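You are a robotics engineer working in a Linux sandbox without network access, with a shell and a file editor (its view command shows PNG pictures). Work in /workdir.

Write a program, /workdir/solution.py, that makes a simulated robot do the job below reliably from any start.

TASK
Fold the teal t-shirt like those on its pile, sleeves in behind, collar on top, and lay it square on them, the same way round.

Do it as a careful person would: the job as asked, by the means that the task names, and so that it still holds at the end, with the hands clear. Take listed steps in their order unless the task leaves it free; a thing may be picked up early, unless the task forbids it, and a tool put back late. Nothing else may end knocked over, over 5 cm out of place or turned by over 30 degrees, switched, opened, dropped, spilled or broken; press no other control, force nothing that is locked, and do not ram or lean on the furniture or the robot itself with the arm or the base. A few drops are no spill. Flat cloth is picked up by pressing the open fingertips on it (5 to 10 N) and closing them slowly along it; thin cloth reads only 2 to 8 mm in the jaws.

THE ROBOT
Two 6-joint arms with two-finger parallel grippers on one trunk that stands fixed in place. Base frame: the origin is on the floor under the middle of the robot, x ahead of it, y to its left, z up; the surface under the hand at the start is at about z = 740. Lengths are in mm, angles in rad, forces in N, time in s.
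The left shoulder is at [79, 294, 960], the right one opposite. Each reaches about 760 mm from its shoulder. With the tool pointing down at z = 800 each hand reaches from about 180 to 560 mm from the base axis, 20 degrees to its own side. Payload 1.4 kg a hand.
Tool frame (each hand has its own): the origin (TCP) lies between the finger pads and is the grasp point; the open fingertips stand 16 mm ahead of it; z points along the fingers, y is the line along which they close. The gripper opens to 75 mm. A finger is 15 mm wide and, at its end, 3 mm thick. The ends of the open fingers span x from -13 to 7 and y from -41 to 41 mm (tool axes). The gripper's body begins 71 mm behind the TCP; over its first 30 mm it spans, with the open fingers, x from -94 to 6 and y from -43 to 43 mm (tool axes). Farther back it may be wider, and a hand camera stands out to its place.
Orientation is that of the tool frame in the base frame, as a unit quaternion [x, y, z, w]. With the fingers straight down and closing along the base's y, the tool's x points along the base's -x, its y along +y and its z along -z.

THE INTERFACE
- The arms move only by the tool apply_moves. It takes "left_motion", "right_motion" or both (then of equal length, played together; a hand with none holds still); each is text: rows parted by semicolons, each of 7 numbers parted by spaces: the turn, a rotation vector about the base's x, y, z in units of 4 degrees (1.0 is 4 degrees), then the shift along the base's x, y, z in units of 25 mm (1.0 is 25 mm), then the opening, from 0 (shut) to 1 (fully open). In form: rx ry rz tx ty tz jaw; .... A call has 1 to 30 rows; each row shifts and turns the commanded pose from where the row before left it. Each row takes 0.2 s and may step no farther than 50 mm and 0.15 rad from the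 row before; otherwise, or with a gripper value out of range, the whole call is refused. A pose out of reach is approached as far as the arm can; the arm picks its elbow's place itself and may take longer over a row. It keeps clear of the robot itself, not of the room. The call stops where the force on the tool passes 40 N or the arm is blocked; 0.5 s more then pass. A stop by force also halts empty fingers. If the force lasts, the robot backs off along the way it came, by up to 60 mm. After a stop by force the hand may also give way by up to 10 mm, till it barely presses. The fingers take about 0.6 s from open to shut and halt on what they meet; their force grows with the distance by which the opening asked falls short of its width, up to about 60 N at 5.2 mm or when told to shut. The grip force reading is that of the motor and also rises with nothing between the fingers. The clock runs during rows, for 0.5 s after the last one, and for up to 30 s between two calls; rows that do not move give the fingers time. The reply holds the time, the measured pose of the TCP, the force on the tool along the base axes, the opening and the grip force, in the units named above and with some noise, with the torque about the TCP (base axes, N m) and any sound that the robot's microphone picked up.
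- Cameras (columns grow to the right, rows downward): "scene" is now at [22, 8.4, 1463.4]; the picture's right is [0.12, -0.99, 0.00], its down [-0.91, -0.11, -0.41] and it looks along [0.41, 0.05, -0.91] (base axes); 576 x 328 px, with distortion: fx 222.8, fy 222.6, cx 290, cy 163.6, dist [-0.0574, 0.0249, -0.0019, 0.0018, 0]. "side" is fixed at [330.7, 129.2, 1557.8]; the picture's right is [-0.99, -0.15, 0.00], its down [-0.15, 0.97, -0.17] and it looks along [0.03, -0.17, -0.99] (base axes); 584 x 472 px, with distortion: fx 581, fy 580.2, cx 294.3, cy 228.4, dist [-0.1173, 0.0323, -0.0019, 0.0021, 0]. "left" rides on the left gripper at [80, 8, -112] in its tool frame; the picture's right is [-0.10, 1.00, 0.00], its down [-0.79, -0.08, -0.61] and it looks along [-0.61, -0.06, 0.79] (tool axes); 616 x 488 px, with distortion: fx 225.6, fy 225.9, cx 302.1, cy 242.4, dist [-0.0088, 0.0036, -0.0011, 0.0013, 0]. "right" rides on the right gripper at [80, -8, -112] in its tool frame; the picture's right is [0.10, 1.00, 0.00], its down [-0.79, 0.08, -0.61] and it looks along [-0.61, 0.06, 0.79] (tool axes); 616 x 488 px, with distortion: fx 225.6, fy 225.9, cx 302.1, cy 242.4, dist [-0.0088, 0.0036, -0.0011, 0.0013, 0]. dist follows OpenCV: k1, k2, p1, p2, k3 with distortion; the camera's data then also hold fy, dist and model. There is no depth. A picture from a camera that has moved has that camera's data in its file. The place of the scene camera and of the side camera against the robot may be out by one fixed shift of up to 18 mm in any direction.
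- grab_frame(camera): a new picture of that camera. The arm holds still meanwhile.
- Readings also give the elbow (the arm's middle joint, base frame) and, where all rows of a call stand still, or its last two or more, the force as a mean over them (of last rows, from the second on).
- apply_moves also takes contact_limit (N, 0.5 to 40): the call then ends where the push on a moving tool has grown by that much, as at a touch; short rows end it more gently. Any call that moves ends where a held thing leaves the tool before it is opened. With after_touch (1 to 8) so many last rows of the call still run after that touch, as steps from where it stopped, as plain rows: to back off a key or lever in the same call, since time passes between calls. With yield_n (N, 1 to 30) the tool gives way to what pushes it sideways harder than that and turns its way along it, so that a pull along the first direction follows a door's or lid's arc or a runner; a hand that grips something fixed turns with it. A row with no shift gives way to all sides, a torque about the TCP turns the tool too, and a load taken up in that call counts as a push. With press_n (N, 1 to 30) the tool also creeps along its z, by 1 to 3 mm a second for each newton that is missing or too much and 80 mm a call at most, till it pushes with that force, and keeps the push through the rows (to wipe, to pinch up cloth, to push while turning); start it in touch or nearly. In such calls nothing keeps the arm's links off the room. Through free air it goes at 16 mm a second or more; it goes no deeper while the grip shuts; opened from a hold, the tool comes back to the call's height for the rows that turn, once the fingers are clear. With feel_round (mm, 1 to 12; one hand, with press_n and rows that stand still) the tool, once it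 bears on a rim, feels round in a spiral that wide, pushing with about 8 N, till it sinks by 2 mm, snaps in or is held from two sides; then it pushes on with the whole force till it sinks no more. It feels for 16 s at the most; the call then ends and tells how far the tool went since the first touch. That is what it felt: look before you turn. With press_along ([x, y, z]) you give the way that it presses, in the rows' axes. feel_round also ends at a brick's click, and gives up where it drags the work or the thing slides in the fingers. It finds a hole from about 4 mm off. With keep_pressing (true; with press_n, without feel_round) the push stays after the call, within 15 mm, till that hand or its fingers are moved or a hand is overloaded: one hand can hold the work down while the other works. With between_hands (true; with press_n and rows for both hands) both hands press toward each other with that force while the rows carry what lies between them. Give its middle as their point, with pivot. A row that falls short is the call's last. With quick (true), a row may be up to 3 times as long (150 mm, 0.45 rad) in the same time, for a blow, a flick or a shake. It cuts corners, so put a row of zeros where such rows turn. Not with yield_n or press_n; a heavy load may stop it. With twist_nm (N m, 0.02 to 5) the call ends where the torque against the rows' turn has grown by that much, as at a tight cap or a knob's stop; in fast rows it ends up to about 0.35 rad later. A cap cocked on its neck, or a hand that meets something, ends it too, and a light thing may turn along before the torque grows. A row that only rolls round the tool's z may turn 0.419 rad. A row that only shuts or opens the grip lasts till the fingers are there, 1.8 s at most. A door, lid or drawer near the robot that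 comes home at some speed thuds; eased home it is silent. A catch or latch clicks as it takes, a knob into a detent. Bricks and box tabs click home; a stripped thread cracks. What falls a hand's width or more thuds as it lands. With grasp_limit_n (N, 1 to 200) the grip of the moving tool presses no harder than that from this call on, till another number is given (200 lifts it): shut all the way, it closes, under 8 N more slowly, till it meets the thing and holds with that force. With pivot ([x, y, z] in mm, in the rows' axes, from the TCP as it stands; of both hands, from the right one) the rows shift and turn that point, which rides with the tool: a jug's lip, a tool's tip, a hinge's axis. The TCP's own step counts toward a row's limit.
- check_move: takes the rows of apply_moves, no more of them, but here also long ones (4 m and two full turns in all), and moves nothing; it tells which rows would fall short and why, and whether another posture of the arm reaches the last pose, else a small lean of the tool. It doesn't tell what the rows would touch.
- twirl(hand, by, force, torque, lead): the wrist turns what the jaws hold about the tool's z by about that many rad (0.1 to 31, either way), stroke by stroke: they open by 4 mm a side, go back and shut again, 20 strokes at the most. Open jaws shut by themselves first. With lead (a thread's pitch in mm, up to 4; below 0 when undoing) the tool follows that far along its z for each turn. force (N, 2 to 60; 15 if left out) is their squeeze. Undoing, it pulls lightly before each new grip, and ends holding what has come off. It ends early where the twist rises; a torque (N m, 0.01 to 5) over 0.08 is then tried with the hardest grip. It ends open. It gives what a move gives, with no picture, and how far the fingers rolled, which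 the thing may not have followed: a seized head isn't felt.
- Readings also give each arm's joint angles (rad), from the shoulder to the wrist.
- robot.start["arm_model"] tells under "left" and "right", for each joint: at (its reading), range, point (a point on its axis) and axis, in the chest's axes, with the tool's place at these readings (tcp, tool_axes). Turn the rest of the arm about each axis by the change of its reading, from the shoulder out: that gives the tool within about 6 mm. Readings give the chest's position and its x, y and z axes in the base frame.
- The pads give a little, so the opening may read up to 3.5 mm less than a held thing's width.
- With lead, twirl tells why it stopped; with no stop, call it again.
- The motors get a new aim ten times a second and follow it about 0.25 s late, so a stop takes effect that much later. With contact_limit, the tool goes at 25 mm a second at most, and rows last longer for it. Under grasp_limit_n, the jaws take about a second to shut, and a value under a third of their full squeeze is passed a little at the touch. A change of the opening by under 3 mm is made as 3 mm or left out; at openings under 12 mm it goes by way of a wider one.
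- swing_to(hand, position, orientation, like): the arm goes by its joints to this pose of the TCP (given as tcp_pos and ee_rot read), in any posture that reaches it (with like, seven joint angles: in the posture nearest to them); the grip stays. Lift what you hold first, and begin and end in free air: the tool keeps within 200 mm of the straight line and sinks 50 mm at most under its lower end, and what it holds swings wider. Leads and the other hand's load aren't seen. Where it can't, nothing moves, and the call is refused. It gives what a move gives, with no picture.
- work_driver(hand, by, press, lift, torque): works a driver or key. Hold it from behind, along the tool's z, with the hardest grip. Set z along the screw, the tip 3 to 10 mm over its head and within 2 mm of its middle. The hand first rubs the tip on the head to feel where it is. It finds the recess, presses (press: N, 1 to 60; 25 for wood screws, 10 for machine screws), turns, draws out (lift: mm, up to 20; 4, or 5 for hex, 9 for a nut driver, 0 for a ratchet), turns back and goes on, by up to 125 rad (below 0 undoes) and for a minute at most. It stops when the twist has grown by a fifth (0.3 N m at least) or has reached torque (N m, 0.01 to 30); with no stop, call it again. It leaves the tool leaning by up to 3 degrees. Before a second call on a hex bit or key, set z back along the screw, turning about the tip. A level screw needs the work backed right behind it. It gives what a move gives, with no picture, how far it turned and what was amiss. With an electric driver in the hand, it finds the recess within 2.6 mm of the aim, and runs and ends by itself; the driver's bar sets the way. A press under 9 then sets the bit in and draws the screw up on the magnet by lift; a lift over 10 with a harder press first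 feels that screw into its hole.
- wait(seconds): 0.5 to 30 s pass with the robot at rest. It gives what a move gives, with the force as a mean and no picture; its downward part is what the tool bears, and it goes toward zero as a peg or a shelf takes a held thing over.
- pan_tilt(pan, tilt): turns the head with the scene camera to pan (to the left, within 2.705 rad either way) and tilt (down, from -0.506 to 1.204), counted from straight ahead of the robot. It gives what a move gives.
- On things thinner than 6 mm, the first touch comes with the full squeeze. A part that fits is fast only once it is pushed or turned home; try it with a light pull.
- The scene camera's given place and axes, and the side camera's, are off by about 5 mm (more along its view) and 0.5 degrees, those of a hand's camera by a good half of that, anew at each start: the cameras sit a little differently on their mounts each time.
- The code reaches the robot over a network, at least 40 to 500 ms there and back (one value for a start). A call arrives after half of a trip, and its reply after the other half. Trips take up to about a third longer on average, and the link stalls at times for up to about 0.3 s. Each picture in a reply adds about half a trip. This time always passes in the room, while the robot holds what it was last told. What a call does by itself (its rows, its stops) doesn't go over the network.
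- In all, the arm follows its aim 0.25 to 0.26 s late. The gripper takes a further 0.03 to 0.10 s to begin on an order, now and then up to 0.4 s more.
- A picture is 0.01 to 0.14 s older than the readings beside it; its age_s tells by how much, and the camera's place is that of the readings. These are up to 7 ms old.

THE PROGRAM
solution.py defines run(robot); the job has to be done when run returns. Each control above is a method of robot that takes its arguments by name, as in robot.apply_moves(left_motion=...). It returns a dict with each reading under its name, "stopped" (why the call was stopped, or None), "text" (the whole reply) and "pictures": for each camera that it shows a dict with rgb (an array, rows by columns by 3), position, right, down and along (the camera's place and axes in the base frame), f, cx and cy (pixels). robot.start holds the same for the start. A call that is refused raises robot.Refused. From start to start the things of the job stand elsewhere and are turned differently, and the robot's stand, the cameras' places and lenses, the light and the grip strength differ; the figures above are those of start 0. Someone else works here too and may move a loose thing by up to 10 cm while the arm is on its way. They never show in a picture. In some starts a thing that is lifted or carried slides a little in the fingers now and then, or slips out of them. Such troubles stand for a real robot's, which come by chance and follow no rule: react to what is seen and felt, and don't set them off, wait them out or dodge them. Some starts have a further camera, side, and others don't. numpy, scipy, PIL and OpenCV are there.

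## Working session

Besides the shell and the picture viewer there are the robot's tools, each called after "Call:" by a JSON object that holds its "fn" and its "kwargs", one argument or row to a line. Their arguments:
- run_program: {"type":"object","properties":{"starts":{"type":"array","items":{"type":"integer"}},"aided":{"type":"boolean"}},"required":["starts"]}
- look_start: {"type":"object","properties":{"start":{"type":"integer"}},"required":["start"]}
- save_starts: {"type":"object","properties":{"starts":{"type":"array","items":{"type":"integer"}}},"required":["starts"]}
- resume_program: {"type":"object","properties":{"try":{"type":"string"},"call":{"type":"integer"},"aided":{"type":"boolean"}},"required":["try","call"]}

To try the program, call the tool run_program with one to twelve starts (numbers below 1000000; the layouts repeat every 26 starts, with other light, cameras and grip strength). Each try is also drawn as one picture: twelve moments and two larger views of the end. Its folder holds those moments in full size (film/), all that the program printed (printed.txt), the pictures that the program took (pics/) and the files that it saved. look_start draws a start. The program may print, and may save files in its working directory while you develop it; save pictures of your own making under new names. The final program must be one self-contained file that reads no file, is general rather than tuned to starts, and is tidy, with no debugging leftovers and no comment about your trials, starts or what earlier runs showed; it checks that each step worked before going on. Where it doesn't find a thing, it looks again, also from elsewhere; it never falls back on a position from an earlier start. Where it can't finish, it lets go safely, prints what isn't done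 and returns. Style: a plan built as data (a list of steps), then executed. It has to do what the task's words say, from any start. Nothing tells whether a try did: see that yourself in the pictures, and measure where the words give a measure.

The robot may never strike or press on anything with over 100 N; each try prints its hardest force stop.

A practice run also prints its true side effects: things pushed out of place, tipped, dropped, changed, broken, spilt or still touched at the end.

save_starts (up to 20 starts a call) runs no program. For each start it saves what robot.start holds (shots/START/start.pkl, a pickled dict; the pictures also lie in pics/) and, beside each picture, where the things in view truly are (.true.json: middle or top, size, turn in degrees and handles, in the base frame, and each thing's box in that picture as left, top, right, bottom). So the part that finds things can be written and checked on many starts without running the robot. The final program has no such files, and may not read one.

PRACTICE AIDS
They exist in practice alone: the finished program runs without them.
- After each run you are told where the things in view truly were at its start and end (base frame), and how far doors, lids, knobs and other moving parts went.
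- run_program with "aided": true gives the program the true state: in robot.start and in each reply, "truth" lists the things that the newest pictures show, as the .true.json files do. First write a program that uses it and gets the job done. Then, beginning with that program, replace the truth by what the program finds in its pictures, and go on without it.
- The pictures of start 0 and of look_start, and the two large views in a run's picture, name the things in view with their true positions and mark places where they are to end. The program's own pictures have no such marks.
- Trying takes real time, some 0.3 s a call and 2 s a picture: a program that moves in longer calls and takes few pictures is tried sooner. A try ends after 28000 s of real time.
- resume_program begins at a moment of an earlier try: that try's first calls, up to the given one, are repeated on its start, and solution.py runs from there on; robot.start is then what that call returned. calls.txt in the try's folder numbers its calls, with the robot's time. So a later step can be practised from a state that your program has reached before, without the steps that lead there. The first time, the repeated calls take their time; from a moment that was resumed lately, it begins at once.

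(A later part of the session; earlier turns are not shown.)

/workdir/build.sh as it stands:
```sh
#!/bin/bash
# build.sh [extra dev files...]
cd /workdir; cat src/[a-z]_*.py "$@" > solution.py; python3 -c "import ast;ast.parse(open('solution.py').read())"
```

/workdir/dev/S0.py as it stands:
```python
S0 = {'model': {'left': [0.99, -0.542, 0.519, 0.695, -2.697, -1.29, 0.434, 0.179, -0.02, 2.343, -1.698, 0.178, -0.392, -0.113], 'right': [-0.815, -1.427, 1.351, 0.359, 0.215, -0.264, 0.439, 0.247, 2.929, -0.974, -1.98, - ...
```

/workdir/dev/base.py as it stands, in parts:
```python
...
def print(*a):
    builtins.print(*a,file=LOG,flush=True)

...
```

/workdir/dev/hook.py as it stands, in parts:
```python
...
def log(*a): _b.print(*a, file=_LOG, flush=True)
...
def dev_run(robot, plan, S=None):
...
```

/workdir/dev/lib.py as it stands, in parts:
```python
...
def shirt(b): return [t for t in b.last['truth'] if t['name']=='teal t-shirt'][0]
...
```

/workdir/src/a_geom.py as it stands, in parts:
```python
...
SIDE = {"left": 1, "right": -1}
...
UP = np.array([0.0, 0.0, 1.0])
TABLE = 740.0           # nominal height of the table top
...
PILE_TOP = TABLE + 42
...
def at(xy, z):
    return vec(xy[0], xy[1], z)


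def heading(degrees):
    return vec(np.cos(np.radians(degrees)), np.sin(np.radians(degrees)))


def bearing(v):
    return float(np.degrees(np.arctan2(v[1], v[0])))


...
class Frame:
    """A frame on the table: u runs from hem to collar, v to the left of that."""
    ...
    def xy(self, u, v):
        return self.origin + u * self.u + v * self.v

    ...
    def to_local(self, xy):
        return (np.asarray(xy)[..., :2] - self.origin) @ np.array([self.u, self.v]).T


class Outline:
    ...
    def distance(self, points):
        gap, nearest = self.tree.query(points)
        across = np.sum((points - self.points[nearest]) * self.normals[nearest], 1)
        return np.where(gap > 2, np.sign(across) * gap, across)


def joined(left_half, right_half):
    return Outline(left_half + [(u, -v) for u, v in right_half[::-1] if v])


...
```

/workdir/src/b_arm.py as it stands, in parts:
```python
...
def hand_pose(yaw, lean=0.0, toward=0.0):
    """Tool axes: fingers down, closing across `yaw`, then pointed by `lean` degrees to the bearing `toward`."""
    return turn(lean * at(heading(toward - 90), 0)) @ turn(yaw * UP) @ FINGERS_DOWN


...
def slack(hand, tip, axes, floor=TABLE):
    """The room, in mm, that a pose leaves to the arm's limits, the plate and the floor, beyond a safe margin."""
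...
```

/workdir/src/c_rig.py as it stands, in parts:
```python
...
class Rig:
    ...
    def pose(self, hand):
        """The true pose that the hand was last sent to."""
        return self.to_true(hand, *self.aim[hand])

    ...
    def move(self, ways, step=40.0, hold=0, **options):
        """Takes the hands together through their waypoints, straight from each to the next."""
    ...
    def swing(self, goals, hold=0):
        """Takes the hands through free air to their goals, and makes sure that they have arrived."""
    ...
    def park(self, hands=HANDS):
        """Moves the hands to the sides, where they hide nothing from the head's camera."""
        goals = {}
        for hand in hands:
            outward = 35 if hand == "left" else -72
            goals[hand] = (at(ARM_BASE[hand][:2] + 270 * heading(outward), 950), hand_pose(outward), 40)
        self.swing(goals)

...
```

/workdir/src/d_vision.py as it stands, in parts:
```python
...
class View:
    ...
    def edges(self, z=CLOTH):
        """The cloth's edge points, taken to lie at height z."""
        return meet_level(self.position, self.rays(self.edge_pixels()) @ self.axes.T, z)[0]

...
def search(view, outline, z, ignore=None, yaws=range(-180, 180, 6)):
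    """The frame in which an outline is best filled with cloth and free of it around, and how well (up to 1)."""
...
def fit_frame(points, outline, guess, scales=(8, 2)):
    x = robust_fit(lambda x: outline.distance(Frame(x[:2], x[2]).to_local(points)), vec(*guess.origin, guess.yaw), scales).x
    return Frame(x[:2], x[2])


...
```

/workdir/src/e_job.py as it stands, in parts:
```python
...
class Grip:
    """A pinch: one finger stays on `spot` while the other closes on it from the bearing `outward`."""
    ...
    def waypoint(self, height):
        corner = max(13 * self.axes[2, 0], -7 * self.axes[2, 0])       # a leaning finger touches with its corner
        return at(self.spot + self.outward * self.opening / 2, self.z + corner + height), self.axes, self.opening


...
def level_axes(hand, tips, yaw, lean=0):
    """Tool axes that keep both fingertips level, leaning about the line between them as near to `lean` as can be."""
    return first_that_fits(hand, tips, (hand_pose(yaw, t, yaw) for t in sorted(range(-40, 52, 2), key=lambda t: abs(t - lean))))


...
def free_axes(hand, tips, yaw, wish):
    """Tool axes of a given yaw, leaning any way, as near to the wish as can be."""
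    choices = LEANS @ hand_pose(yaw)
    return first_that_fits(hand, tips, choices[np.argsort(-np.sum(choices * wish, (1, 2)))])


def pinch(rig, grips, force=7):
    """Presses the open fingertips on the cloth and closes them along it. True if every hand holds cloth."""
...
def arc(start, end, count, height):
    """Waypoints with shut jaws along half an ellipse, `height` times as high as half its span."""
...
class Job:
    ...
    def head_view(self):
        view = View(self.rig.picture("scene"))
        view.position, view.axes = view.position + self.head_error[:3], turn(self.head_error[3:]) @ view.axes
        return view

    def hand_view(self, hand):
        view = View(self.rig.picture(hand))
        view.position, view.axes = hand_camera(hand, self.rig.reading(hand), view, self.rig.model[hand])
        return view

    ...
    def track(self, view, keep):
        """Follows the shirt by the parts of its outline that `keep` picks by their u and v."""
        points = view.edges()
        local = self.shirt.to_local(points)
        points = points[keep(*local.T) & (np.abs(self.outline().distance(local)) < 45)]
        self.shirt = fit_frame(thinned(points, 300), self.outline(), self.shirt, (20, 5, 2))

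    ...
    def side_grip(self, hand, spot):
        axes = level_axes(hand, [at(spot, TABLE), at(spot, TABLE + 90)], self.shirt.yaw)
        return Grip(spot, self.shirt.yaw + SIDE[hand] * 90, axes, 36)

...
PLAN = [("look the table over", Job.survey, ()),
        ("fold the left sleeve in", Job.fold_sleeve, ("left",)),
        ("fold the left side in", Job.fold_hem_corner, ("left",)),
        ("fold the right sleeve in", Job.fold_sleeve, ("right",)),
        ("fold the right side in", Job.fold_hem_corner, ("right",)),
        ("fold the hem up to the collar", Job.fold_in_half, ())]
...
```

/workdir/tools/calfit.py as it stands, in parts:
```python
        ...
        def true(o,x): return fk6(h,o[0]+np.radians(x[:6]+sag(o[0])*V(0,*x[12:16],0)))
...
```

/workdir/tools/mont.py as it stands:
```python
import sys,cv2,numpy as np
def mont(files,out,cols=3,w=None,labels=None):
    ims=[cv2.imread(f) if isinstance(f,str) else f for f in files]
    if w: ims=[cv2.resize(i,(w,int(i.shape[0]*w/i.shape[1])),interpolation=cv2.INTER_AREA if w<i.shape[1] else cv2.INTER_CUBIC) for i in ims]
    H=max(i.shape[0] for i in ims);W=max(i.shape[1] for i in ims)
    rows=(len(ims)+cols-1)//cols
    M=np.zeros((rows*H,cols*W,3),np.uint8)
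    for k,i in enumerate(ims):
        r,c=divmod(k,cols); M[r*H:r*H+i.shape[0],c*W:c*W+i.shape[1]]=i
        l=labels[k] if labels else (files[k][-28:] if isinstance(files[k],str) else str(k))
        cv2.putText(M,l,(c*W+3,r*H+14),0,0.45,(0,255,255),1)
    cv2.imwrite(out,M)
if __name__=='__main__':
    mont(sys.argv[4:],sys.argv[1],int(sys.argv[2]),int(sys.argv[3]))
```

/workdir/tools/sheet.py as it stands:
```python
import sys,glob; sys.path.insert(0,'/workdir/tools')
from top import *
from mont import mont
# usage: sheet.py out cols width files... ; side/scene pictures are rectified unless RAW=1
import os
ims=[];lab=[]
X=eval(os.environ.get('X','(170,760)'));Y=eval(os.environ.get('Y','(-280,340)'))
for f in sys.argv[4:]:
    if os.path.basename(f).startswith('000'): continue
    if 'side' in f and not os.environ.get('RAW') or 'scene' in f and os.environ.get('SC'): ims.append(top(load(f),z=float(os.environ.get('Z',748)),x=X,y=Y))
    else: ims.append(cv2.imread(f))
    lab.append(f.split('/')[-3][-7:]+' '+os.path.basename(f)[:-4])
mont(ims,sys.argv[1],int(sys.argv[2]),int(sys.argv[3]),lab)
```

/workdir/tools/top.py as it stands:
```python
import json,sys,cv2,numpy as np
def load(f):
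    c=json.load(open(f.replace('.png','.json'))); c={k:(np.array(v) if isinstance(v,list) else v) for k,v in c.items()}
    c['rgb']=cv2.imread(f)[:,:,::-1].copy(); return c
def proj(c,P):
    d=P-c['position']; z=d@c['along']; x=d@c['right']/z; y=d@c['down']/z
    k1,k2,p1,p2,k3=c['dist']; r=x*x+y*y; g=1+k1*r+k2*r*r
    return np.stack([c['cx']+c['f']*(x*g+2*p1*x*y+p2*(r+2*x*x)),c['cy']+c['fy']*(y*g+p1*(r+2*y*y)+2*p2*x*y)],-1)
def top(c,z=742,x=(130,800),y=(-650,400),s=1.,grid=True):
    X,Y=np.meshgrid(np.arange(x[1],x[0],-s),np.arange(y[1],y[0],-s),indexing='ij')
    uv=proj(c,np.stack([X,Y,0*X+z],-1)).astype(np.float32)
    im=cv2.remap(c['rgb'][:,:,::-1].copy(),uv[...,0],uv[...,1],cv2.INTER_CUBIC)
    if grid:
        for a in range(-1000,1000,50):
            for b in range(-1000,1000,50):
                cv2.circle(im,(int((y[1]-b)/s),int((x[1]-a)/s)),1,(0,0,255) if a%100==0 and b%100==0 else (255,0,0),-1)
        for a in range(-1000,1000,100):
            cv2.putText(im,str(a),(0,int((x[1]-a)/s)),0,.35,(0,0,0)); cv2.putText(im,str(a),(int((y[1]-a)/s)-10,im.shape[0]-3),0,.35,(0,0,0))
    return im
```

View /workdir/view/a.png

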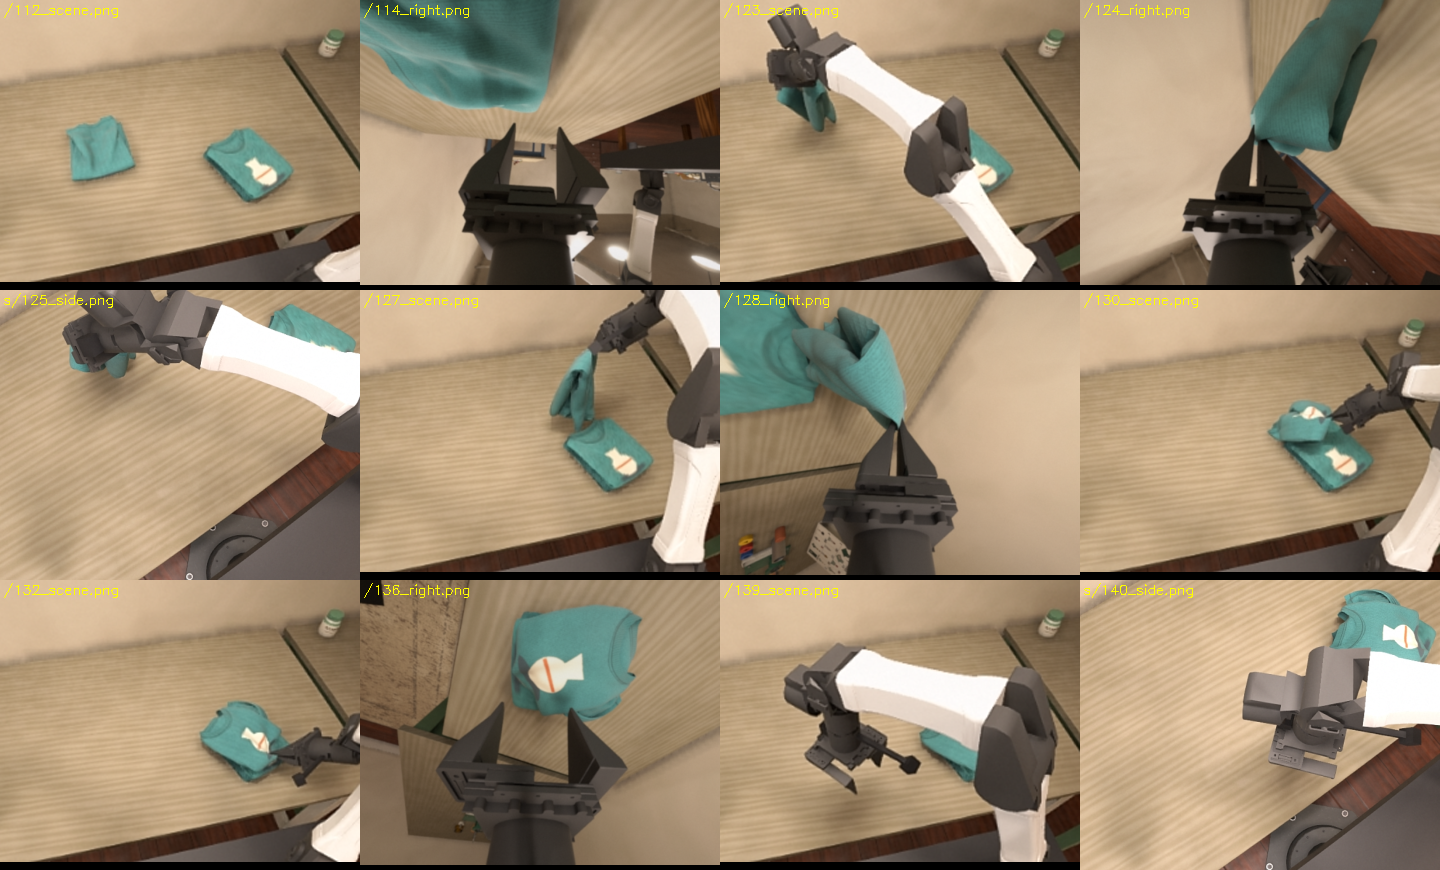

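```bash
cd /workdir; ls runs/010_start8/film; python3 -c "
import cv2;i=cv2.imread('runs/010_start8/film.png');print(i.shape)"; python3 - <<'E'
import sys,glob,cv2; sys.path.insert(0,'tools')
from mont import mont
from top import *
d='runs/010_start8/pics/'
i=cv2.imread('runs/010_start8/film.png'); h=i.shape[0]
ims=[top(load(d+'136_right.png'),z=805,x=(280,650),y=(-570,-200)),top(load(d+'112_scene.png'),z=782,x=(280,650),y=(-570,-200)),cv2.imread(d+'127_scene.png')[70:220,280:430]]
mont(ims,'view/a.png',3,440)
E
```

```text
00_0s.png
01_20s.png
02_38s.png
03_49s.png
04_68s.png
05_86s.png
06_106s.png
07_130s.png
08_147s.png
09_155s.png
10_169s.png
11_178s.png
(1000, 1280, 3)
```

View /workdir/view/a.png

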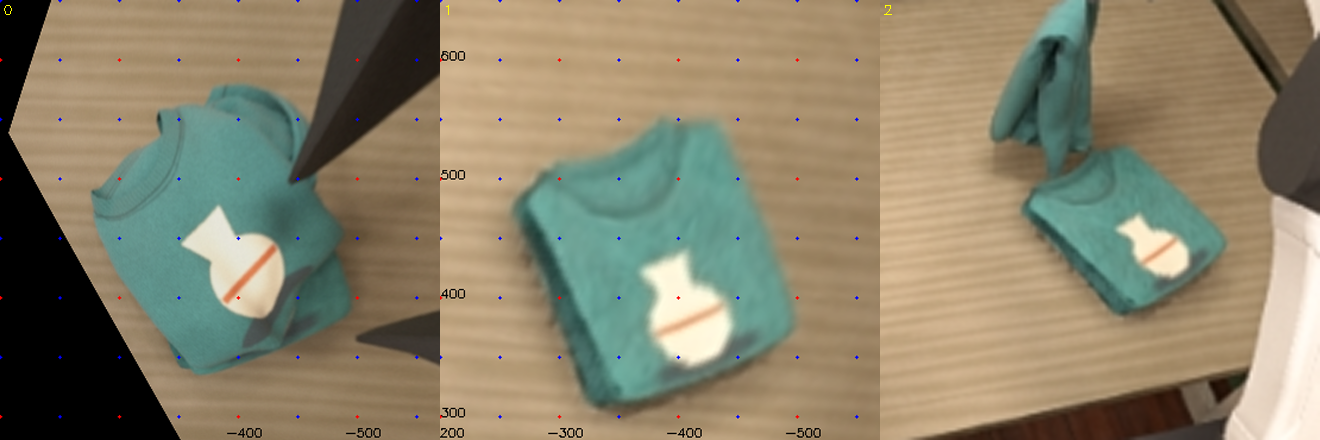

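```bash
cd /workdir; cat > dev/x2.py <<'E'
PACKET = joined([(0,94),(225,94)],[(0,94),(225,94)])
DIAG=40
def find_packet(job):
    view=job.head_view()
    P,sc=search(view,PACKET,TABLE+12,ignore=lambda p:p[...,1]<-220,yaws=job.shirt.yaw+np.arange(-12,13,4))
    pts=view.edges(TABLE+8); loc=P.to_local(pts); P=fit_frame(pts[(np.abs(PACKET.distance(loc))<30)&(loc[:,0]<150)],PACKET,P,(10,4)); log('packet',P.origin,P.yaw,sc)
    job.shirt=P; return P
def pick(job):
    rig=job.rig; P=find_packet(job)
    D=Frame(P.xy(0,94),P.yaw-DIAG)
    spot=D.xy(45,0)
    g=Grip(spot,D.yaw+180,level_axes('right',[at(spot,TABLE),at(spot,TABLE+80)],D.yaw+90),56,TABLE+6)
    rig.swing({'right':g.waypoint(80)},hold=1); job.hand_view('right')
    pinch(rig,{'right':g})
    tip,axes=rig.pose('right')
    way=[(at(D.xy(u,0),z),free_axes('right',[at(D.xy(u,0),z)],D.yaw+90,axes),0) for u,z in ((55,790),(130,920),(200,1060))]
    rig.move({'right':way},step=25); job.hand_view('right')
def lay(job):
    rig=job.rig; Q=job.pile; D=Frame(Q.xy(0,-94),Q.yaw+DIAG)
    def wp(u,z,lean):
        tip=at(D.xy(u,0),z); return tip,free_axes('right',[tip],D.yaw-90,hand_pose(D.yaw-90,lean,D.yaw)),0
    rig.swing({'right':wp(350,1060,20)},hold=3); job.head_view(); job.hand_view('right')
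    rig.move({'right':[wp(330,990,25),wp(200,890,40)]},step=15); job.head_view(); job.hand_view('right')
    rig.move({'right':[wp(90,825,45),wp(28,PILE_TOP+20,45)]},step=12); job.head_view()
    tip,axes=rig.pose('right')
    rig.move({'right':[(tip,axes,28)]})
    rig.move({'right':[(tip-at(D.u*40,-15),axes,28),(tip-at(D.u*50,-90),axes,28)]},step=15)
    look(job)
def look(job):
    rig=job.rig; Q=job.pile
    tip=at(Q.xy(150,0),960); rig.swing({'right':(tip,free_axes('right',[tip],Q.yaw,hand_pose(Q.yaw,10,Q.yaw+180)),75)}); job.hand_view('right')
def run(robot):
    S0['pile']=[*Frame((456,-390),23).xy(-114.5,0),23]
    dev_run(robot,[('pick',pick,()),('lay',lay,())],S0)
E
./build.sh dev/hook.py dev/S0.py dev/x2.py
cat > tools/show.py <<'E'
# show.py rundir cols width [pile x y] : all scene (cropped) and hand pictures; last hand picture rectified too
import sys,glob,cv2,os; sys.path.insert(0,'/workdir/tools')
from mont import mont
from top import *
d='/workdir/runs/'+sys.argv[1]
fs=sorted(f for f in glob.glob(d+'/pics/*.png') if '/000' not in f and 'side' not in f)[int(os.environ.get('FROM',1)):]
ims=[cv2.imread(f)[30:220,210:450] if 'scene' in f else cv2.imread(f) for f in fs]
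if len(sys.argv)>4:
    x,y=map(float,sys.argv[4:6]); ims.append(top(load([f for f in fs if 'right' in f][-1]),z=800,x=(x-160,x+160),y=(y-200,y+200))); fs.append('top.png')
mont(ims,'/workdir/view/a.png',int(sys.argv[2]),int(sys.argv[3]),[os.path.basename(f)[:-4] for f in fs])
E
```

```text
(no output)
```

Call:
{"fn": "resume_program", "kwargs": {
  "try": "009_start8",
  "call": 89,
  "aided": true
}}

```text
start 8: the program ran to its end; ended at 173 s after 23 calls; force stops 0; side effects: none; picture: runs/011_start8/film.png
truly, at the start (base frame, mm): teal t-shirt middle [499.0, 13.0, 742.0], its own corners (two of the hem, then the upper outer ends) [[260.0, -142.0, 742.0], [276.0, 190.0, 742.0], [626.0, 259.0, 743.0], [601.0, -245.0, 743.0]], the middle of its top edge [702.0, 3.0, 742.0], 100% lying open; folded teal t-shirt middle [456.0, -390.0, 771.0], turned -67.0 degrees; folded teal t-shirt middle [464.0, -382.0, 750.0], turned -70.0 degrees
truly, at the end (base frame, mm): teal t-shirt middle [426.0, -354.0, 789.0], its own corners (two of the hem, then the upper outer ends) [[462.0, -223.0, 751.0], [520.0, -325.0, 792.0], [389.0, -329.0, 794.0], [436.0, -211.0, 741.0]], the middle of its top edge [494.0, -302.0, 783.0], 28% lying open; folded teal t-shirt middle [455.0, -398.0, 771.0], turned -64.0 degrees; folded teal t-shirt middle [463.0, -385.0, 750.0], turned -69.0 degrees
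```

```bash
cd /workdir; d=011_start8; grep -v STATE runs/$d/log.txt | cut -c1-120 | grep '|' | sed -n '5,8p;10,12p'; python3 tools/show.py $d 3 380 456 -390
```

```text
[96] pinch<pick  t=150 |r8 [531 105 749] e[ 2 10 -9] F[-3 -1  6] w7.3 g12
[97] pick<dev_run  t=154 |r15 [ 637   -8 1039] e[-1 -1 -9] F[1 1 1] w7.0 g10
[100] swing<lay  t=158 |r15 [ 546 -211 1049] e[ -0  -2 -10] F[ 0 -0 -0] w6.8 g9
[103] lay<dev_run  t=162 |r17 [ 478 -343  881] e[-0  1 -9] F[-0  0 -0] w6.8 g8
[108] lay<dev_run  t=168 |r1 [ 401 -494  793] e[ 1  2 -9] F[-0  1  0] w27.8 g0
[109] lay<dev_run  t=170 |r9 [ 378 -536  861] e[  1   4 -31] F[ 1 -1  0] w27.8 g0
[110] swing<look  t=172 |r10 [ 488 -376  963] e[-1 -0  3] F[ 1  0 -1] w74.9 g0
```

View /workdir/view/a.png

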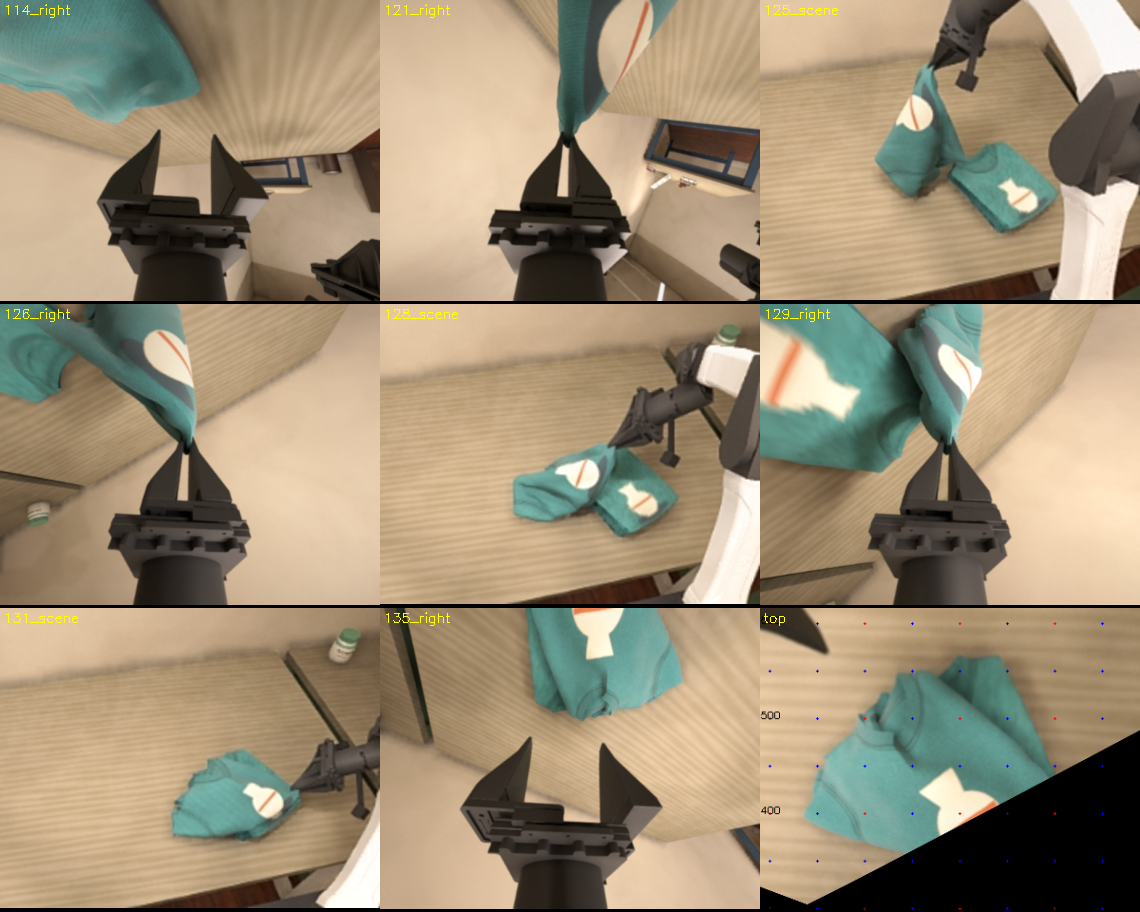

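```bash
cd /workdir; python3 - <<'E'
import pickle
K={}
for n in range(29):
    p=pickle.load(open(f'shots/{n}/start.pkl','rb'))['pictures']['scene']; K[(p['f'],p['cx'])]=n
open('dev/which.py','w').write('KEYS=%r\ndef which(robot):\n    p=robot.start["pictures"]["scene"]; return KEYS.get((p["f"],p["cx"]))\n'%K)
E
cat > dev/x3.py <<'E'
def sleeve(job,hand,d,z,opening,zs,k,vB):
    rig=job.rig; side=SIDE[hand]
    job.track(job.head_view(), lambda u, v: side * v > -50)
    rig.swing({hand: job.side_grip(hand, job.shirt.xy(332, side * 238)).waypoint(90)}, hold=1)
    job.track(job.hand_view(hand), lambda u, v: (side * v > 0) & (u > 100))
    S=job.shirt; grip = job.side_grip(hand, S.xy(332, side * 238)); target=at(S.xy(332+d, side * vB), TABLE + z)
    inward = S.yaw - side * 90
    pinch(rig,{hand:grip})
    axes = free_axes(hand, [target], S.yaw, hand_pose(S.yaw, 30, inward + 180))
    rig.move({hand: arc(rig.pose(hand), (target, axes), 14, k)})
    rig.move({hand: [(target, axes, opening)]})
    beyond = at(target[:2]+45 * heading(inward), TABLE+zs)
    axes = free_axes(hand, [beyond, beyond + 30 * UP], S.yaw, axes); log('   fingers',axes[:,2]*10)
    rig.move({hand: [(beyond, axes, opening), (beyond + 30 * UP, axes, opening)]}, step=15)
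    job.hand_view(hand)
    rig.move({hand: [(beyond + 80 * UP, free_axes(hand, [beyond + 80 * UP], S.yaw, axes), opening)]})
    job.state[hand]='folded'; rig.park([hand])
VAR={0:(25,17,30,21,.8,-48),1:(45,17,14,17,.8,-48),8:(25,14,14,14,.8,-48),9:(45,14,14,14,.8,-48),4:(25,14,14,14,1.0,-48),11:(35,14,14,14,.6,-48)}
def run(robot):
    v=VAR[which(robot)]
    dev_run(robot,[PLAN[0],('l',sleeve,('left',*v)),('r',sleeve,('right',*v))])
E
./build.sh dev/hook.py dev/which.py dev/x3.py
```

```text
(no output)
```

Call:
{"fn": "run_program", "kwargs": {
  "starts": [0,1,8,9,4,11],
  "aided": true
}}

```text
start 0: the program ran to its end; ended at 84 s after 53 calls; force stops 0; side effects: none; picture: runs/012_start0/film.png
truly, at the start (base frame, mm): teal t-shirt middle [473.0, 32.0, 742.0], its own corners (two of the hem, then the upper outer ends) [[245.0, -138.0, 742.0], [239.0, 195.0, 742.0], [583.0, 287.0, 743.0], [592.0, -218.0, 743.0]], the middle of its top edge [676.0, 36.0, 742.0], 100% lying open
truly, at the end (base frame, mm): teal t-shirt middle [481.0, 30.0, 747.0], its own corners (two of the hem, then the upper outer ends) [[308.0, -121.0, 743.0], [300.0, 173.0, 742.0], [598.0, -28.0, 754.0], [609.0, 86.0, 758.0]], the middle of its top edge [675.0, 34.0, 742.0], 56% lying open

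start 1: the program ran to its end; ended at 78 s after 53 calls; force stops 0; side effects: none; picture: runs/012_start1/film.png
truly, at the start (base frame, mm): teal t-shirt middle [485.0, -4.0, 742.0], its own corners (two of the hem, then the upper outer ends) [[277.0, -199.0, 742.0], [234.0, 131.0, 742.0], [567.0, 261.0, 743.0], [631.0, -240.0, 743.0]], the middle of its top edge [686.0, 22.0, 742.0], 100% lying open; folded teal t-shirt middle [403.0, -489.0, 771.0], turned -59.0 degrees; folded teal t-shirt middle [408.0, -484.0, 750.0], turned -62.0 degrees
truly, at the end (base frame, mm): teal t-shirt middle [502.0, -2.0, 748.0], its own corners (two of the hem, then the upper outer ends) [[324.0, -133.0, 746.0], [286.0, 65.0, 750.0], [641.0, -46.0, 750.0], [629.0, 61.0, 758.0]], the middle of its top edge [686.0, 22.0, 742.0], 49% lying open; folded teal t-shirt middle [403.0, -489.0, 771.0], turned -59.0 degrees; folded teal t-shirt middle [408.0, -484.0, 750.0], turned -62.0 degrees

start 8: the program ran to its end; ended at 79 s after 53 calls; force stops 0; side effects: none; picture: runs/012_start8/film.png
truly, at the start (base frame, mm): teal t-shirt middle [499.0, 13.0, 742.0], its own corners (two of the hem, then the upper outer ends) [[260.0, -142.0, 742.0], [276.0, 190.0, 742.0], [626.0, 259.0, 743.0], [601.0, -245.0, 743.0]], the middle of its top edge [702.0, 3.0, 742.0], 100% lying open; folded teal t-shirt middle [456.0, -390.0, 771.0], turned -67.0 degrees; folded teal t-shirt middle [464.0, -382.0, 750.0], turned -70.0 degrees
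truly, at the end (base frame, mm): teal t-shirt middle [518.0, 21.0, 747.0], its own corners (two of the hem, then the upper outer ends) [[328.0, -104.0, 742.0], [346.0, 161.0, 742.0], [640.0, -39.0, 750.0], [640.0, 77.0, 760.0]], the middle of its top edge [713.0, 22.0, 742.0], 54% lying open; folded teal t-shirt middle [456.0, -390.0, 771.0], turned -67.0 degrees; folded teal t-shirt middle [464.0, -382.0, 750.0], turned -70.0 degrees

start 9: the program ran to its end; ended at 80 s after 53 calls; force stops 0; side effects: none; picture: runs/012_start9/film.png
truly, at the start (base frame, mm): teal t-shirt middle [490.0, 33.0, 742.0], its own corners (two of the hem, then the upper outer ends) [[254.0, -126.0, 742.0], [264.0, 207.0, 742.0], [613.0, 282.0, 743.0], [597.0, -223.0, 743.0]], the middle of its top edge [693.0, 27.0, 742.0], 100% lying open; folded teal t-shirt middle [423.0, -406.0, 771.0], turned -117.0 degrees; folded teal t-shirt middle [432.0, -403.0, 750.0], turned -119.0 degrees
truly, at the end (base frame, mm): teal t-shirt middle [515.0, 46.0, 748.0], its own corners (two of the hem, then the upper outer ends) [[357.0, -115.0, 742.0], [332.0, 188.0, 742.0], [650.0, -6.0, 751.0], [651.0, 106.0, 758.0]], the middle of its top edge [698.0, 56.0, 742.0], 55% lying open; folded teal t-shirt middle [423.0, -406.0, 771.0], turned -117.0 degrees; folded teal t-shirt middle [432.0, -403.0, 750.0], turned -119.0 degrees

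start 4: the program ran to its end; ended at 77 s after 53 calls; force stops 0; side effects: none; picture: runs/012_start4/film.png
truly, at the start (base frame, mm): teal t-shirt middle [508.0, -12.0, 742.0], its own corners (two of the hem, then the upper outer ends) [[314.0, -221.0, 742.0], [248.0, 105.0, 742.0], [570.0, 258.0, 743.0], [671.0, -236.0, 743.0]], the middle of its top edge [707.0, 29.0, 742.0], 100% lying open; folded teal t-shirt middle [352.0, -499.0, 771.0], turned -88.0 degrees; folded teal t-shirt middle [362.0, -494.0, 750.0], turned -91.0 degrees
truly, at the end (base frame, mm): teal t-shirt middle [540.0, -9.0, 748.0], its own corners (two of the hem, then the upper outer ends) [[395.0, -193.0, 742.0], [310.0, 50.0, 749.0], [663.0, -53.0, 751.0], [648.0, 74.0, 759.0]], the middle of its top edge [728.0, 34.0, 742.0], 54% lying open; folded teal t-shirt middle [352.0, -499.0, 771.0], turned -88.0 degrees; folded teal t-shirt middle [362.0, -494.0, 750.0], turned -91.0 degrees

start 11: the program ran to its end; ended at 76 s after 53 calls; force stops 0; side effects: none; picture: runs/012_start11/film.png
truly, at the start (base frame, mm): teal t-shirt middle [472.0, 37.0, 742.0], its own corners (two of the hem, then the upper outer ends) [[230.0, -113.0, 742.0], [253.0, 219.0, 742.0], [604.0, 281.0, 743.0], [569.0, -223.0, 743.0]], the middle of its top edge [674.0, 23.0, 742.0], 100% lying open; folded teal t-shirt middle [325.0, -495.0, 771.0], turned -72.0 degrees; folded teal t-shirt middle [334.0, -484.0, 750.0], turned -74.0 degrees
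truly, at the end (base frame, mm): teal t-shirt middle [495.0, 47.0, 748.0], its own corners (two of the hem, then the upper outer ends) [[270.0, 14.0, 746.0], [274.0, 99.0, 746.0], [627.0, -14.0, 747.0], [627.0, 105.0, 756.0]], the middle of its top edge [688.0, 41.0, 742.0], 48% lying open; folded teal t-shirt middle [325.0, -495.0, 771.0], turned -72.0 degrees; folded teal t-shirt middle [334.0, -484.0, 750.0], turned -74.0 degrees
```

```bash
cd /workdir; X="(190,760)" Y="(-250,250)" python3 tools/sheet.py view/a.png 6 240 $(for k in 2 1; do for s in 0 1 8 9 4 11; do ls runs/012_start$s/pics/*side.png | tail -$k | head -1; done; done); grep -h -E "STOP|>>|TROUBLE" runs/012*/log.txt | cut -c1-200; grep -h fingers runs/012*/log.txt | tr '\n' ' '
```

```text
   fingers [ 7.1  0.  -7.1]    fingers [ 7.9  2.1 -5.7]    fingers [ 7.4 -2.  -6.4]    fingers [ 7.4  2.  -6.4]    fingers [ 7.7  0.  -6.4]    fingers [ 6.6  3.8 -6.4]    fingers [ 7.1 -4.1 -5.7]    fingers [ 6.6  3.8 -6.4]    fingers [ 7.4 -2.  -6.4]    fingers [ 7.4  2.  -6.4]    fingers [ 7.4 -2.  -6.4]    fingers [ 7.1  4.1 -5.7] 
```

View /workdir/view/a.png

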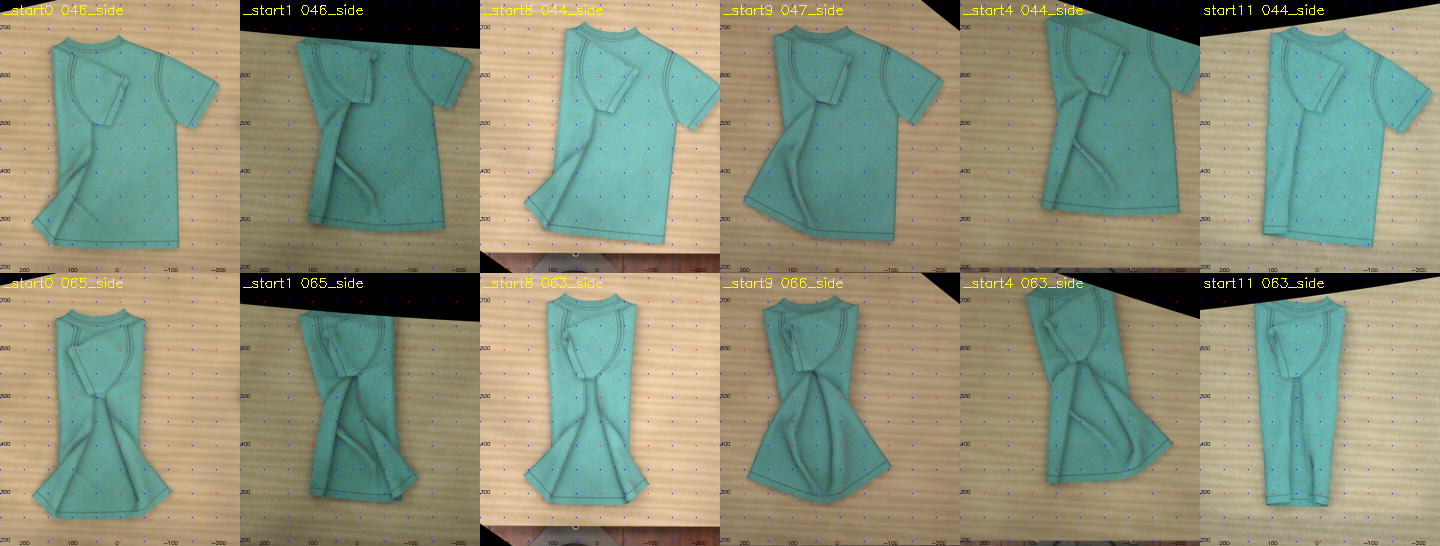

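```bash
cd /workdir; sed -i 's/^VAR=.*/VAR={0:(18,14,14,14,.6,-48),1:(18,14,14,14,.45,-48),8:(18,14,14,14,.6,-48),9:(18,14,14,14,.45,-48),4:(10,14,14,14,.6,-48),11:(18,14,14,14,.33,-48)}/' dev/x3.py; ./build.sh dev/hook.py dev/which.py dev/x3.py
```

```text
(no output)
```

Call:
{"fn": "run_program", "kwargs": {
  "starts": [0,1,8,9,4,11],
  "aided": true
}}

```text
start 0: the program ran to its end; ended at 89 s after 53 calls; force stops 0; side effects: none; picture: runs/013_start0/film.png
truly, at the start (base frame, mm): teal t-shirt middle [473.0, 32.0, 742.0], its own corners (two of the hem, then the upper outer ends) [[245.0, -138.0, 742.0], [239.0, 195.0, 742.0], [583.0, 287.0, 743.0], [592.0, -218.0, 743.0]], the middle of its top edge [676.0, 36.0, 742.0], 100% lying open
truly, at the end (base frame, mm): teal t-shirt middle [485.0, 56.0, 747.0], its own corners (two of the hem, then the upper outer ends) [[276.0, -44.0, 747.0], [253.0, 87.0, 746.0], [607.0, 11.0, 752.0], [601.0, 123.0, 761.0]], the middle of its top edge [681.0, 86.0, 742.0], 51% lying open

start 1: the program ran to its end; ended at 82 s after 53 calls; force stops 0; side effects: none; picture: runs/013_start1/film.png
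truly, at the start (base frame, mm): teal t-shirt middle [485.0, -4.0, 742.0], its own corners (two of the hem, then the upper outer ends) [[277.0, -199.0, 742.0], [234.0, 131.0, 742.0], [567.0, 261.0, 743.0], [631.0, -240.0, 743.0]], the middle of its top edge [686.0, 22.0, 742.0], 100% lying open; folded teal t-shirt middle [403.0, -489.0, 771.0], turned -59.0 degrees; folded teal t-shirt middle [408.0, -484.0, 750.0], turned -62.0 degrees
truly, at the end (base frame, mm): teal t-shirt middle [491.0, 1.0, 747.0], its own corners (two of the hem, then the upper outer ends) [[282.0, -112.0, 747.0], [261.0, 35.0, 746.0], [618.0, -18.0, 757.0], [600.0, 74.0, 756.0]], the middle of its top edge [686.0, 38.0, 742.0], 53% lying open; folded teal t-shirt middle [403.0, -489.0, 771.0], turned -59.0 degrees; folded teal t-shirt middle [408.0, -484.0, 750.0], turned -62.0 degrees

start 8: the program ran to its end; ended at 73 s after 52 calls; force stops 0; side effects: none; picture: runs/013_start8/film.png
truly, at the start (base frame, mm): teal t-shirt middle [499.0, 13.0, 742.0], its own corners (two of the hem, then the upper outer ends) [[260.0, -142.0, 742.0], [276.0, 190.0, 742.0], [626.0, 259.0, 743.0], [601.0, -245.0, 743.0]], the middle of its top edge [702.0, 3.0, 742.0], 100% lying open; folded teal t-shirt middle [456.0, -390.0, 771.0], turned -67.0 degrees; folded teal t-shirt middle [464.0, -382.0, 750.0], turned -70.0 degrees
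truly, at the end (base frame, mm): teal t-shirt middle [519.0, 21.0, 747.0], its own corners (two of the hem, then the upper outer ends) [[295.0, -57.0, 747.0], [297.0, 104.0, 748.0], [637.0, -22.0, 757.0], [635.0, 69.0, 760.0]], the middle of its top edge [718.0, 19.0, 742.0], 53% lying open; folded teal t-shirt middle [456.0, -390.0, 771.0], turned -67.0 degrees; folded teal t-shirt middle [464.0, -382.0, 750.0], turned -70.0 degrees

start 9: the program ran to its end; ended at 80 s after 53 calls; force stops 0; side effects: none; picture: runs/013_start9/film.png
truly, at the start (base frame, mm): teal t-shirt middle [490.0, 33.0, 742.0], its own corners (two of the hem, then the upper outer ends) [[254.0, -126.0, 742.0], [264.0, 207.0, 742.0], [613.0, 282.0, 743.0], [597.0, -223.0, 743.0]], the middle of its top edge [693.0, 27.0, 742.0], 100% lying open; folded teal t-shirt middle [423.0, -406.0, 771.0], turned -117.0 degrees; folded teal t-shirt middle [432.0, -403.0, 750.0], turned -119.0 degrees
truly, at the end (base frame, mm): teal t-shirt middle [503.0, 53.0, 747.0], its own corners (two of the hem, then the upper outer ends) [[285.0, -36.0, 752.0], [277.0, 109.0, 747.0], [631.0, 26.0, 754.0], [620.0, 112.0, 758.0]], the middle of its top edge [699.0, 63.0, 742.0], 51% lying open; folded teal t-shirt middle [423.0, -406.0, 771.0], turned -117.0 degrees; folded teal t-shirt middle [432.0, -403.0, 750.0], turned -119.0 degrees

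start 4: the program ran to its end; ended at 72 s after 53 calls; force stops 0; side effects: none; picture: runs/013_start4/film.png
truly, at the start (base frame, mm): teal t-shirt middle [508.0, -12.0, 742.0], its own corners (two of the hem, then the upper outer ends) [[314.0, -221.0, 742.0], [248.0, 105.0, 742.0], [570.0, 258.0, 743.0], [671.0, -236.0, 743.0]], the middle of its top edge [707.0, 29.0, 742.0], 100% lying open; folded teal t-shirt middle [352.0, -499.0, 771.0], turned -88.0 degrees; folded teal t-shirt middle [362.0, -494.0, 750.0], turned -91.0 degrees
truly, at the end (base frame, mm): teal t-shirt middle [523.0, 5.0, 747.0], its own corners (two of the hem, then the upper outer ends) [[333.0, -147.0, 748.0], [282.0, 24.0, 748.0], [644.0, -14.0, 754.0], [614.0, 84.0, 760.0]], the middle of its top edge [713.0, 65.0, 742.0], 55% lying open; folded teal t-shirt middle [352.0, -499.0, 771.0], turned -88.0 degrees; folded teal t-shirt middle [362.0, -494.0, 750.0], turned -91.0 degrees

start 11: the program ran to its end; ended at 77 s after 53 calls; force stops 0; side effects: none; picture: runs/013_start11/film.png
truly, at the start (base frame, mm): teal t-shirt middle [472.0, 37.0, 742.0], its own corners (two of the hem, then the upper outer ends) [[230.0, -113.0, 742.0], [253.0, 219.0, 742.0], [604.0, 281.0, 743.0], [569.0, -223.0, 743.0]], the middle of its top edge [674.0, 23.0, 742.0], 100% lying open; folded teal t-shirt middle [325.0, -495.0, 771.0], turned -72.0 degrees; folded teal t-shirt middle [334.0, -484.0, 750.0], turned -74.0 degrees
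truly, at the end (base frame, mm): teal t-shirt middle [494.0, 46.0, 747.0], its own corners (two of the hem, then the upper outer ends) [[268.0, -31.0, 749.0], [270.0, 129.0, 747.0], [614.0, -6.0, 745.0], [614.0, 97.0, 758.0]], the middle of its top edge [691.0, 42.0, 742.0], 53% lying open; folded teal t-shirt middle [325.0, -495.0, 771.0], turned -72.0 degrees; folded teal t-shirt middle [334.0, -484.0, 750.0], turned -74.0 degrees
```

```bash
cd /workdir; X="(190,760)" Y="(-250,250)" python3 tools/sheet.py view/a.png 6 240 $(for k in 2 1; do for s in 0 1 8 9 4 11; do ls runs/013_start$s/pics/*side.png | tail -$k | head -1; done; done); grep -h -E "STOP|>>|TROUBLE" runs/013*/log.txt | cut -c1-200
```

```text
(no output)
```

View /workdir/view/a.png

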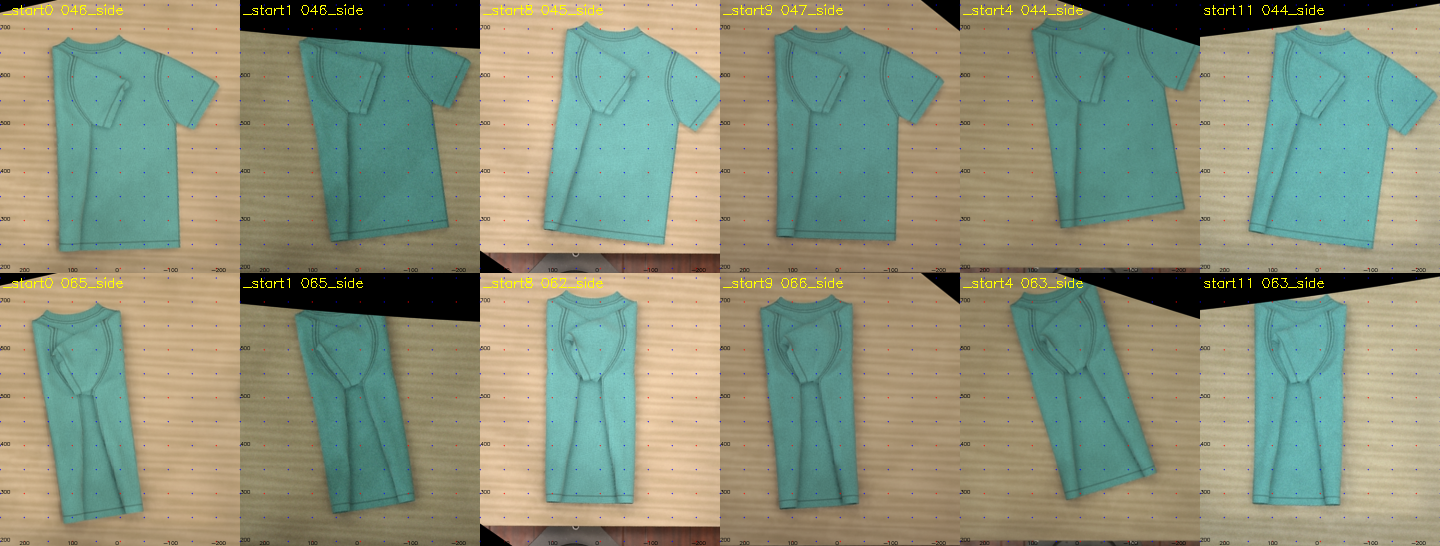

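```bash
cd /workdir; cat > tools/lay.py <<'E'
import json,numpy as np
exec(''.join(open(f).read() for f in sorted(__import__('glob').glob('/workdir/src/[a-z]_*.py'))))
np.set_printoptions(precision=1,suppress=True,linewidth=200)
def layout(n):
    t=json.load(open(f'/workdir/shots/{n}/pics/000_scene.true.json'))['things'][0]; oc=np.array(t['own_corners']); O=(oc[0]+oc[1])[:2]/2
    return Frame(O,bearing(np.array(t['neck'])[:2]-O))
E
cat > /tmp/f.py <<'E'
exec(open('/workdir/tools/lay.py').read())
for n in range(26):
    S=layout(n); o=[]
    for h,s in SIDE.items():
        A=at(S.xy(332,s*256),TABLE); ax=level_axes(h,[A,A+60*UP],S.yaw); a=slack(h,A,ax)
        B=at(S.xy(350,-s*(42+38)),TABLE+14); ax=free_axes(h,[B],S.yaw,hand_pose(S.yaw)); b=slack(h,B,ax)
        H=at(S.xy(12,s*78),TABLE); c=max(slack(h,H,level_axes(h,[H],S.yaw-s*y,25)) for y in (135,))
        T=at(S.xy(400,s*70),TABLE+30); d=slack(h,T,free_axes(h,[T],S.yaw-s*45,hand_pose(S.yaw-s*45)))
        o+=[a,b,c,d]
    print(n,S.origin.round(),round(S.yaw),' '.join('%4s'%('.' if x>=0 else round(x)) for x in o))
E
python3 /tmp/f.py
```

```text
0 [242.  28.] 1    .    .    .    .    .    .    .    .
1 [256. -34.] 7    .    .    .    .    .    .    .    .
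2 [ 304. -164.] 23    .   -3    .    .    .    .  -47    .
3 [ 195. -118.] 7    .    .   -6    .    .    .  -18    .
4 [281. -58.] 12    .    .    .    .    .    .    .    .
5 [228. -94.] -2    .   -1    .    .    .    .    .    .
6 [197. 163.] -8    .    .  -29    .    .    .   -8    .
7 [288.  96.] 2    .    .    .    .    .  -45    .   -9
8 [268.  24.] -3    .    .    .    .    .    .    .    .
9 [259.  40.] -2    .    .    .    .    .    .    .    .
10 [ 211. -120.] 4    .    .    .    .    .    .  -10    .
11 [242.  53.] -4    .    .    .    .    .    .    .    .
12 [220. -58.] 3    .    .    .    .    .    .    .    .
13 [310. -95.] 13    .  -14    .    .    .    .    .    .
14 [220.   0.] -9    .    .    .    .    .    .    .    .
15 [213.  51.] 15    .    .   -7    .    .    .    .    .
16 [ 305. -171.] 12    .  -58    .    .    .    .    .    .
17 [240. -34.] 16    .    .    .    .    .    .    .    .
18 [274. -46.] -16    .  -34    .  -24    .    .    .    .
19 [268.  10.] 23    .    .    .    .    .  -15    .  -23
20 [372. 124.] -19  -28  -11  -36  -40    .  -60    .    0
21 [278. 146.] -11    .    .    .    .    .  -26    .    .
22 [226.  48.] 15    .    .    .    .    .    0    .    .
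23 [292.  56.] -22    .   -2    .    .    .    .    .    .
24 [229. -64.] 2    .    .    .    .    .    .    .    .
25 [222.  62.] -12    .    .    .    .    .    .    .    .
```

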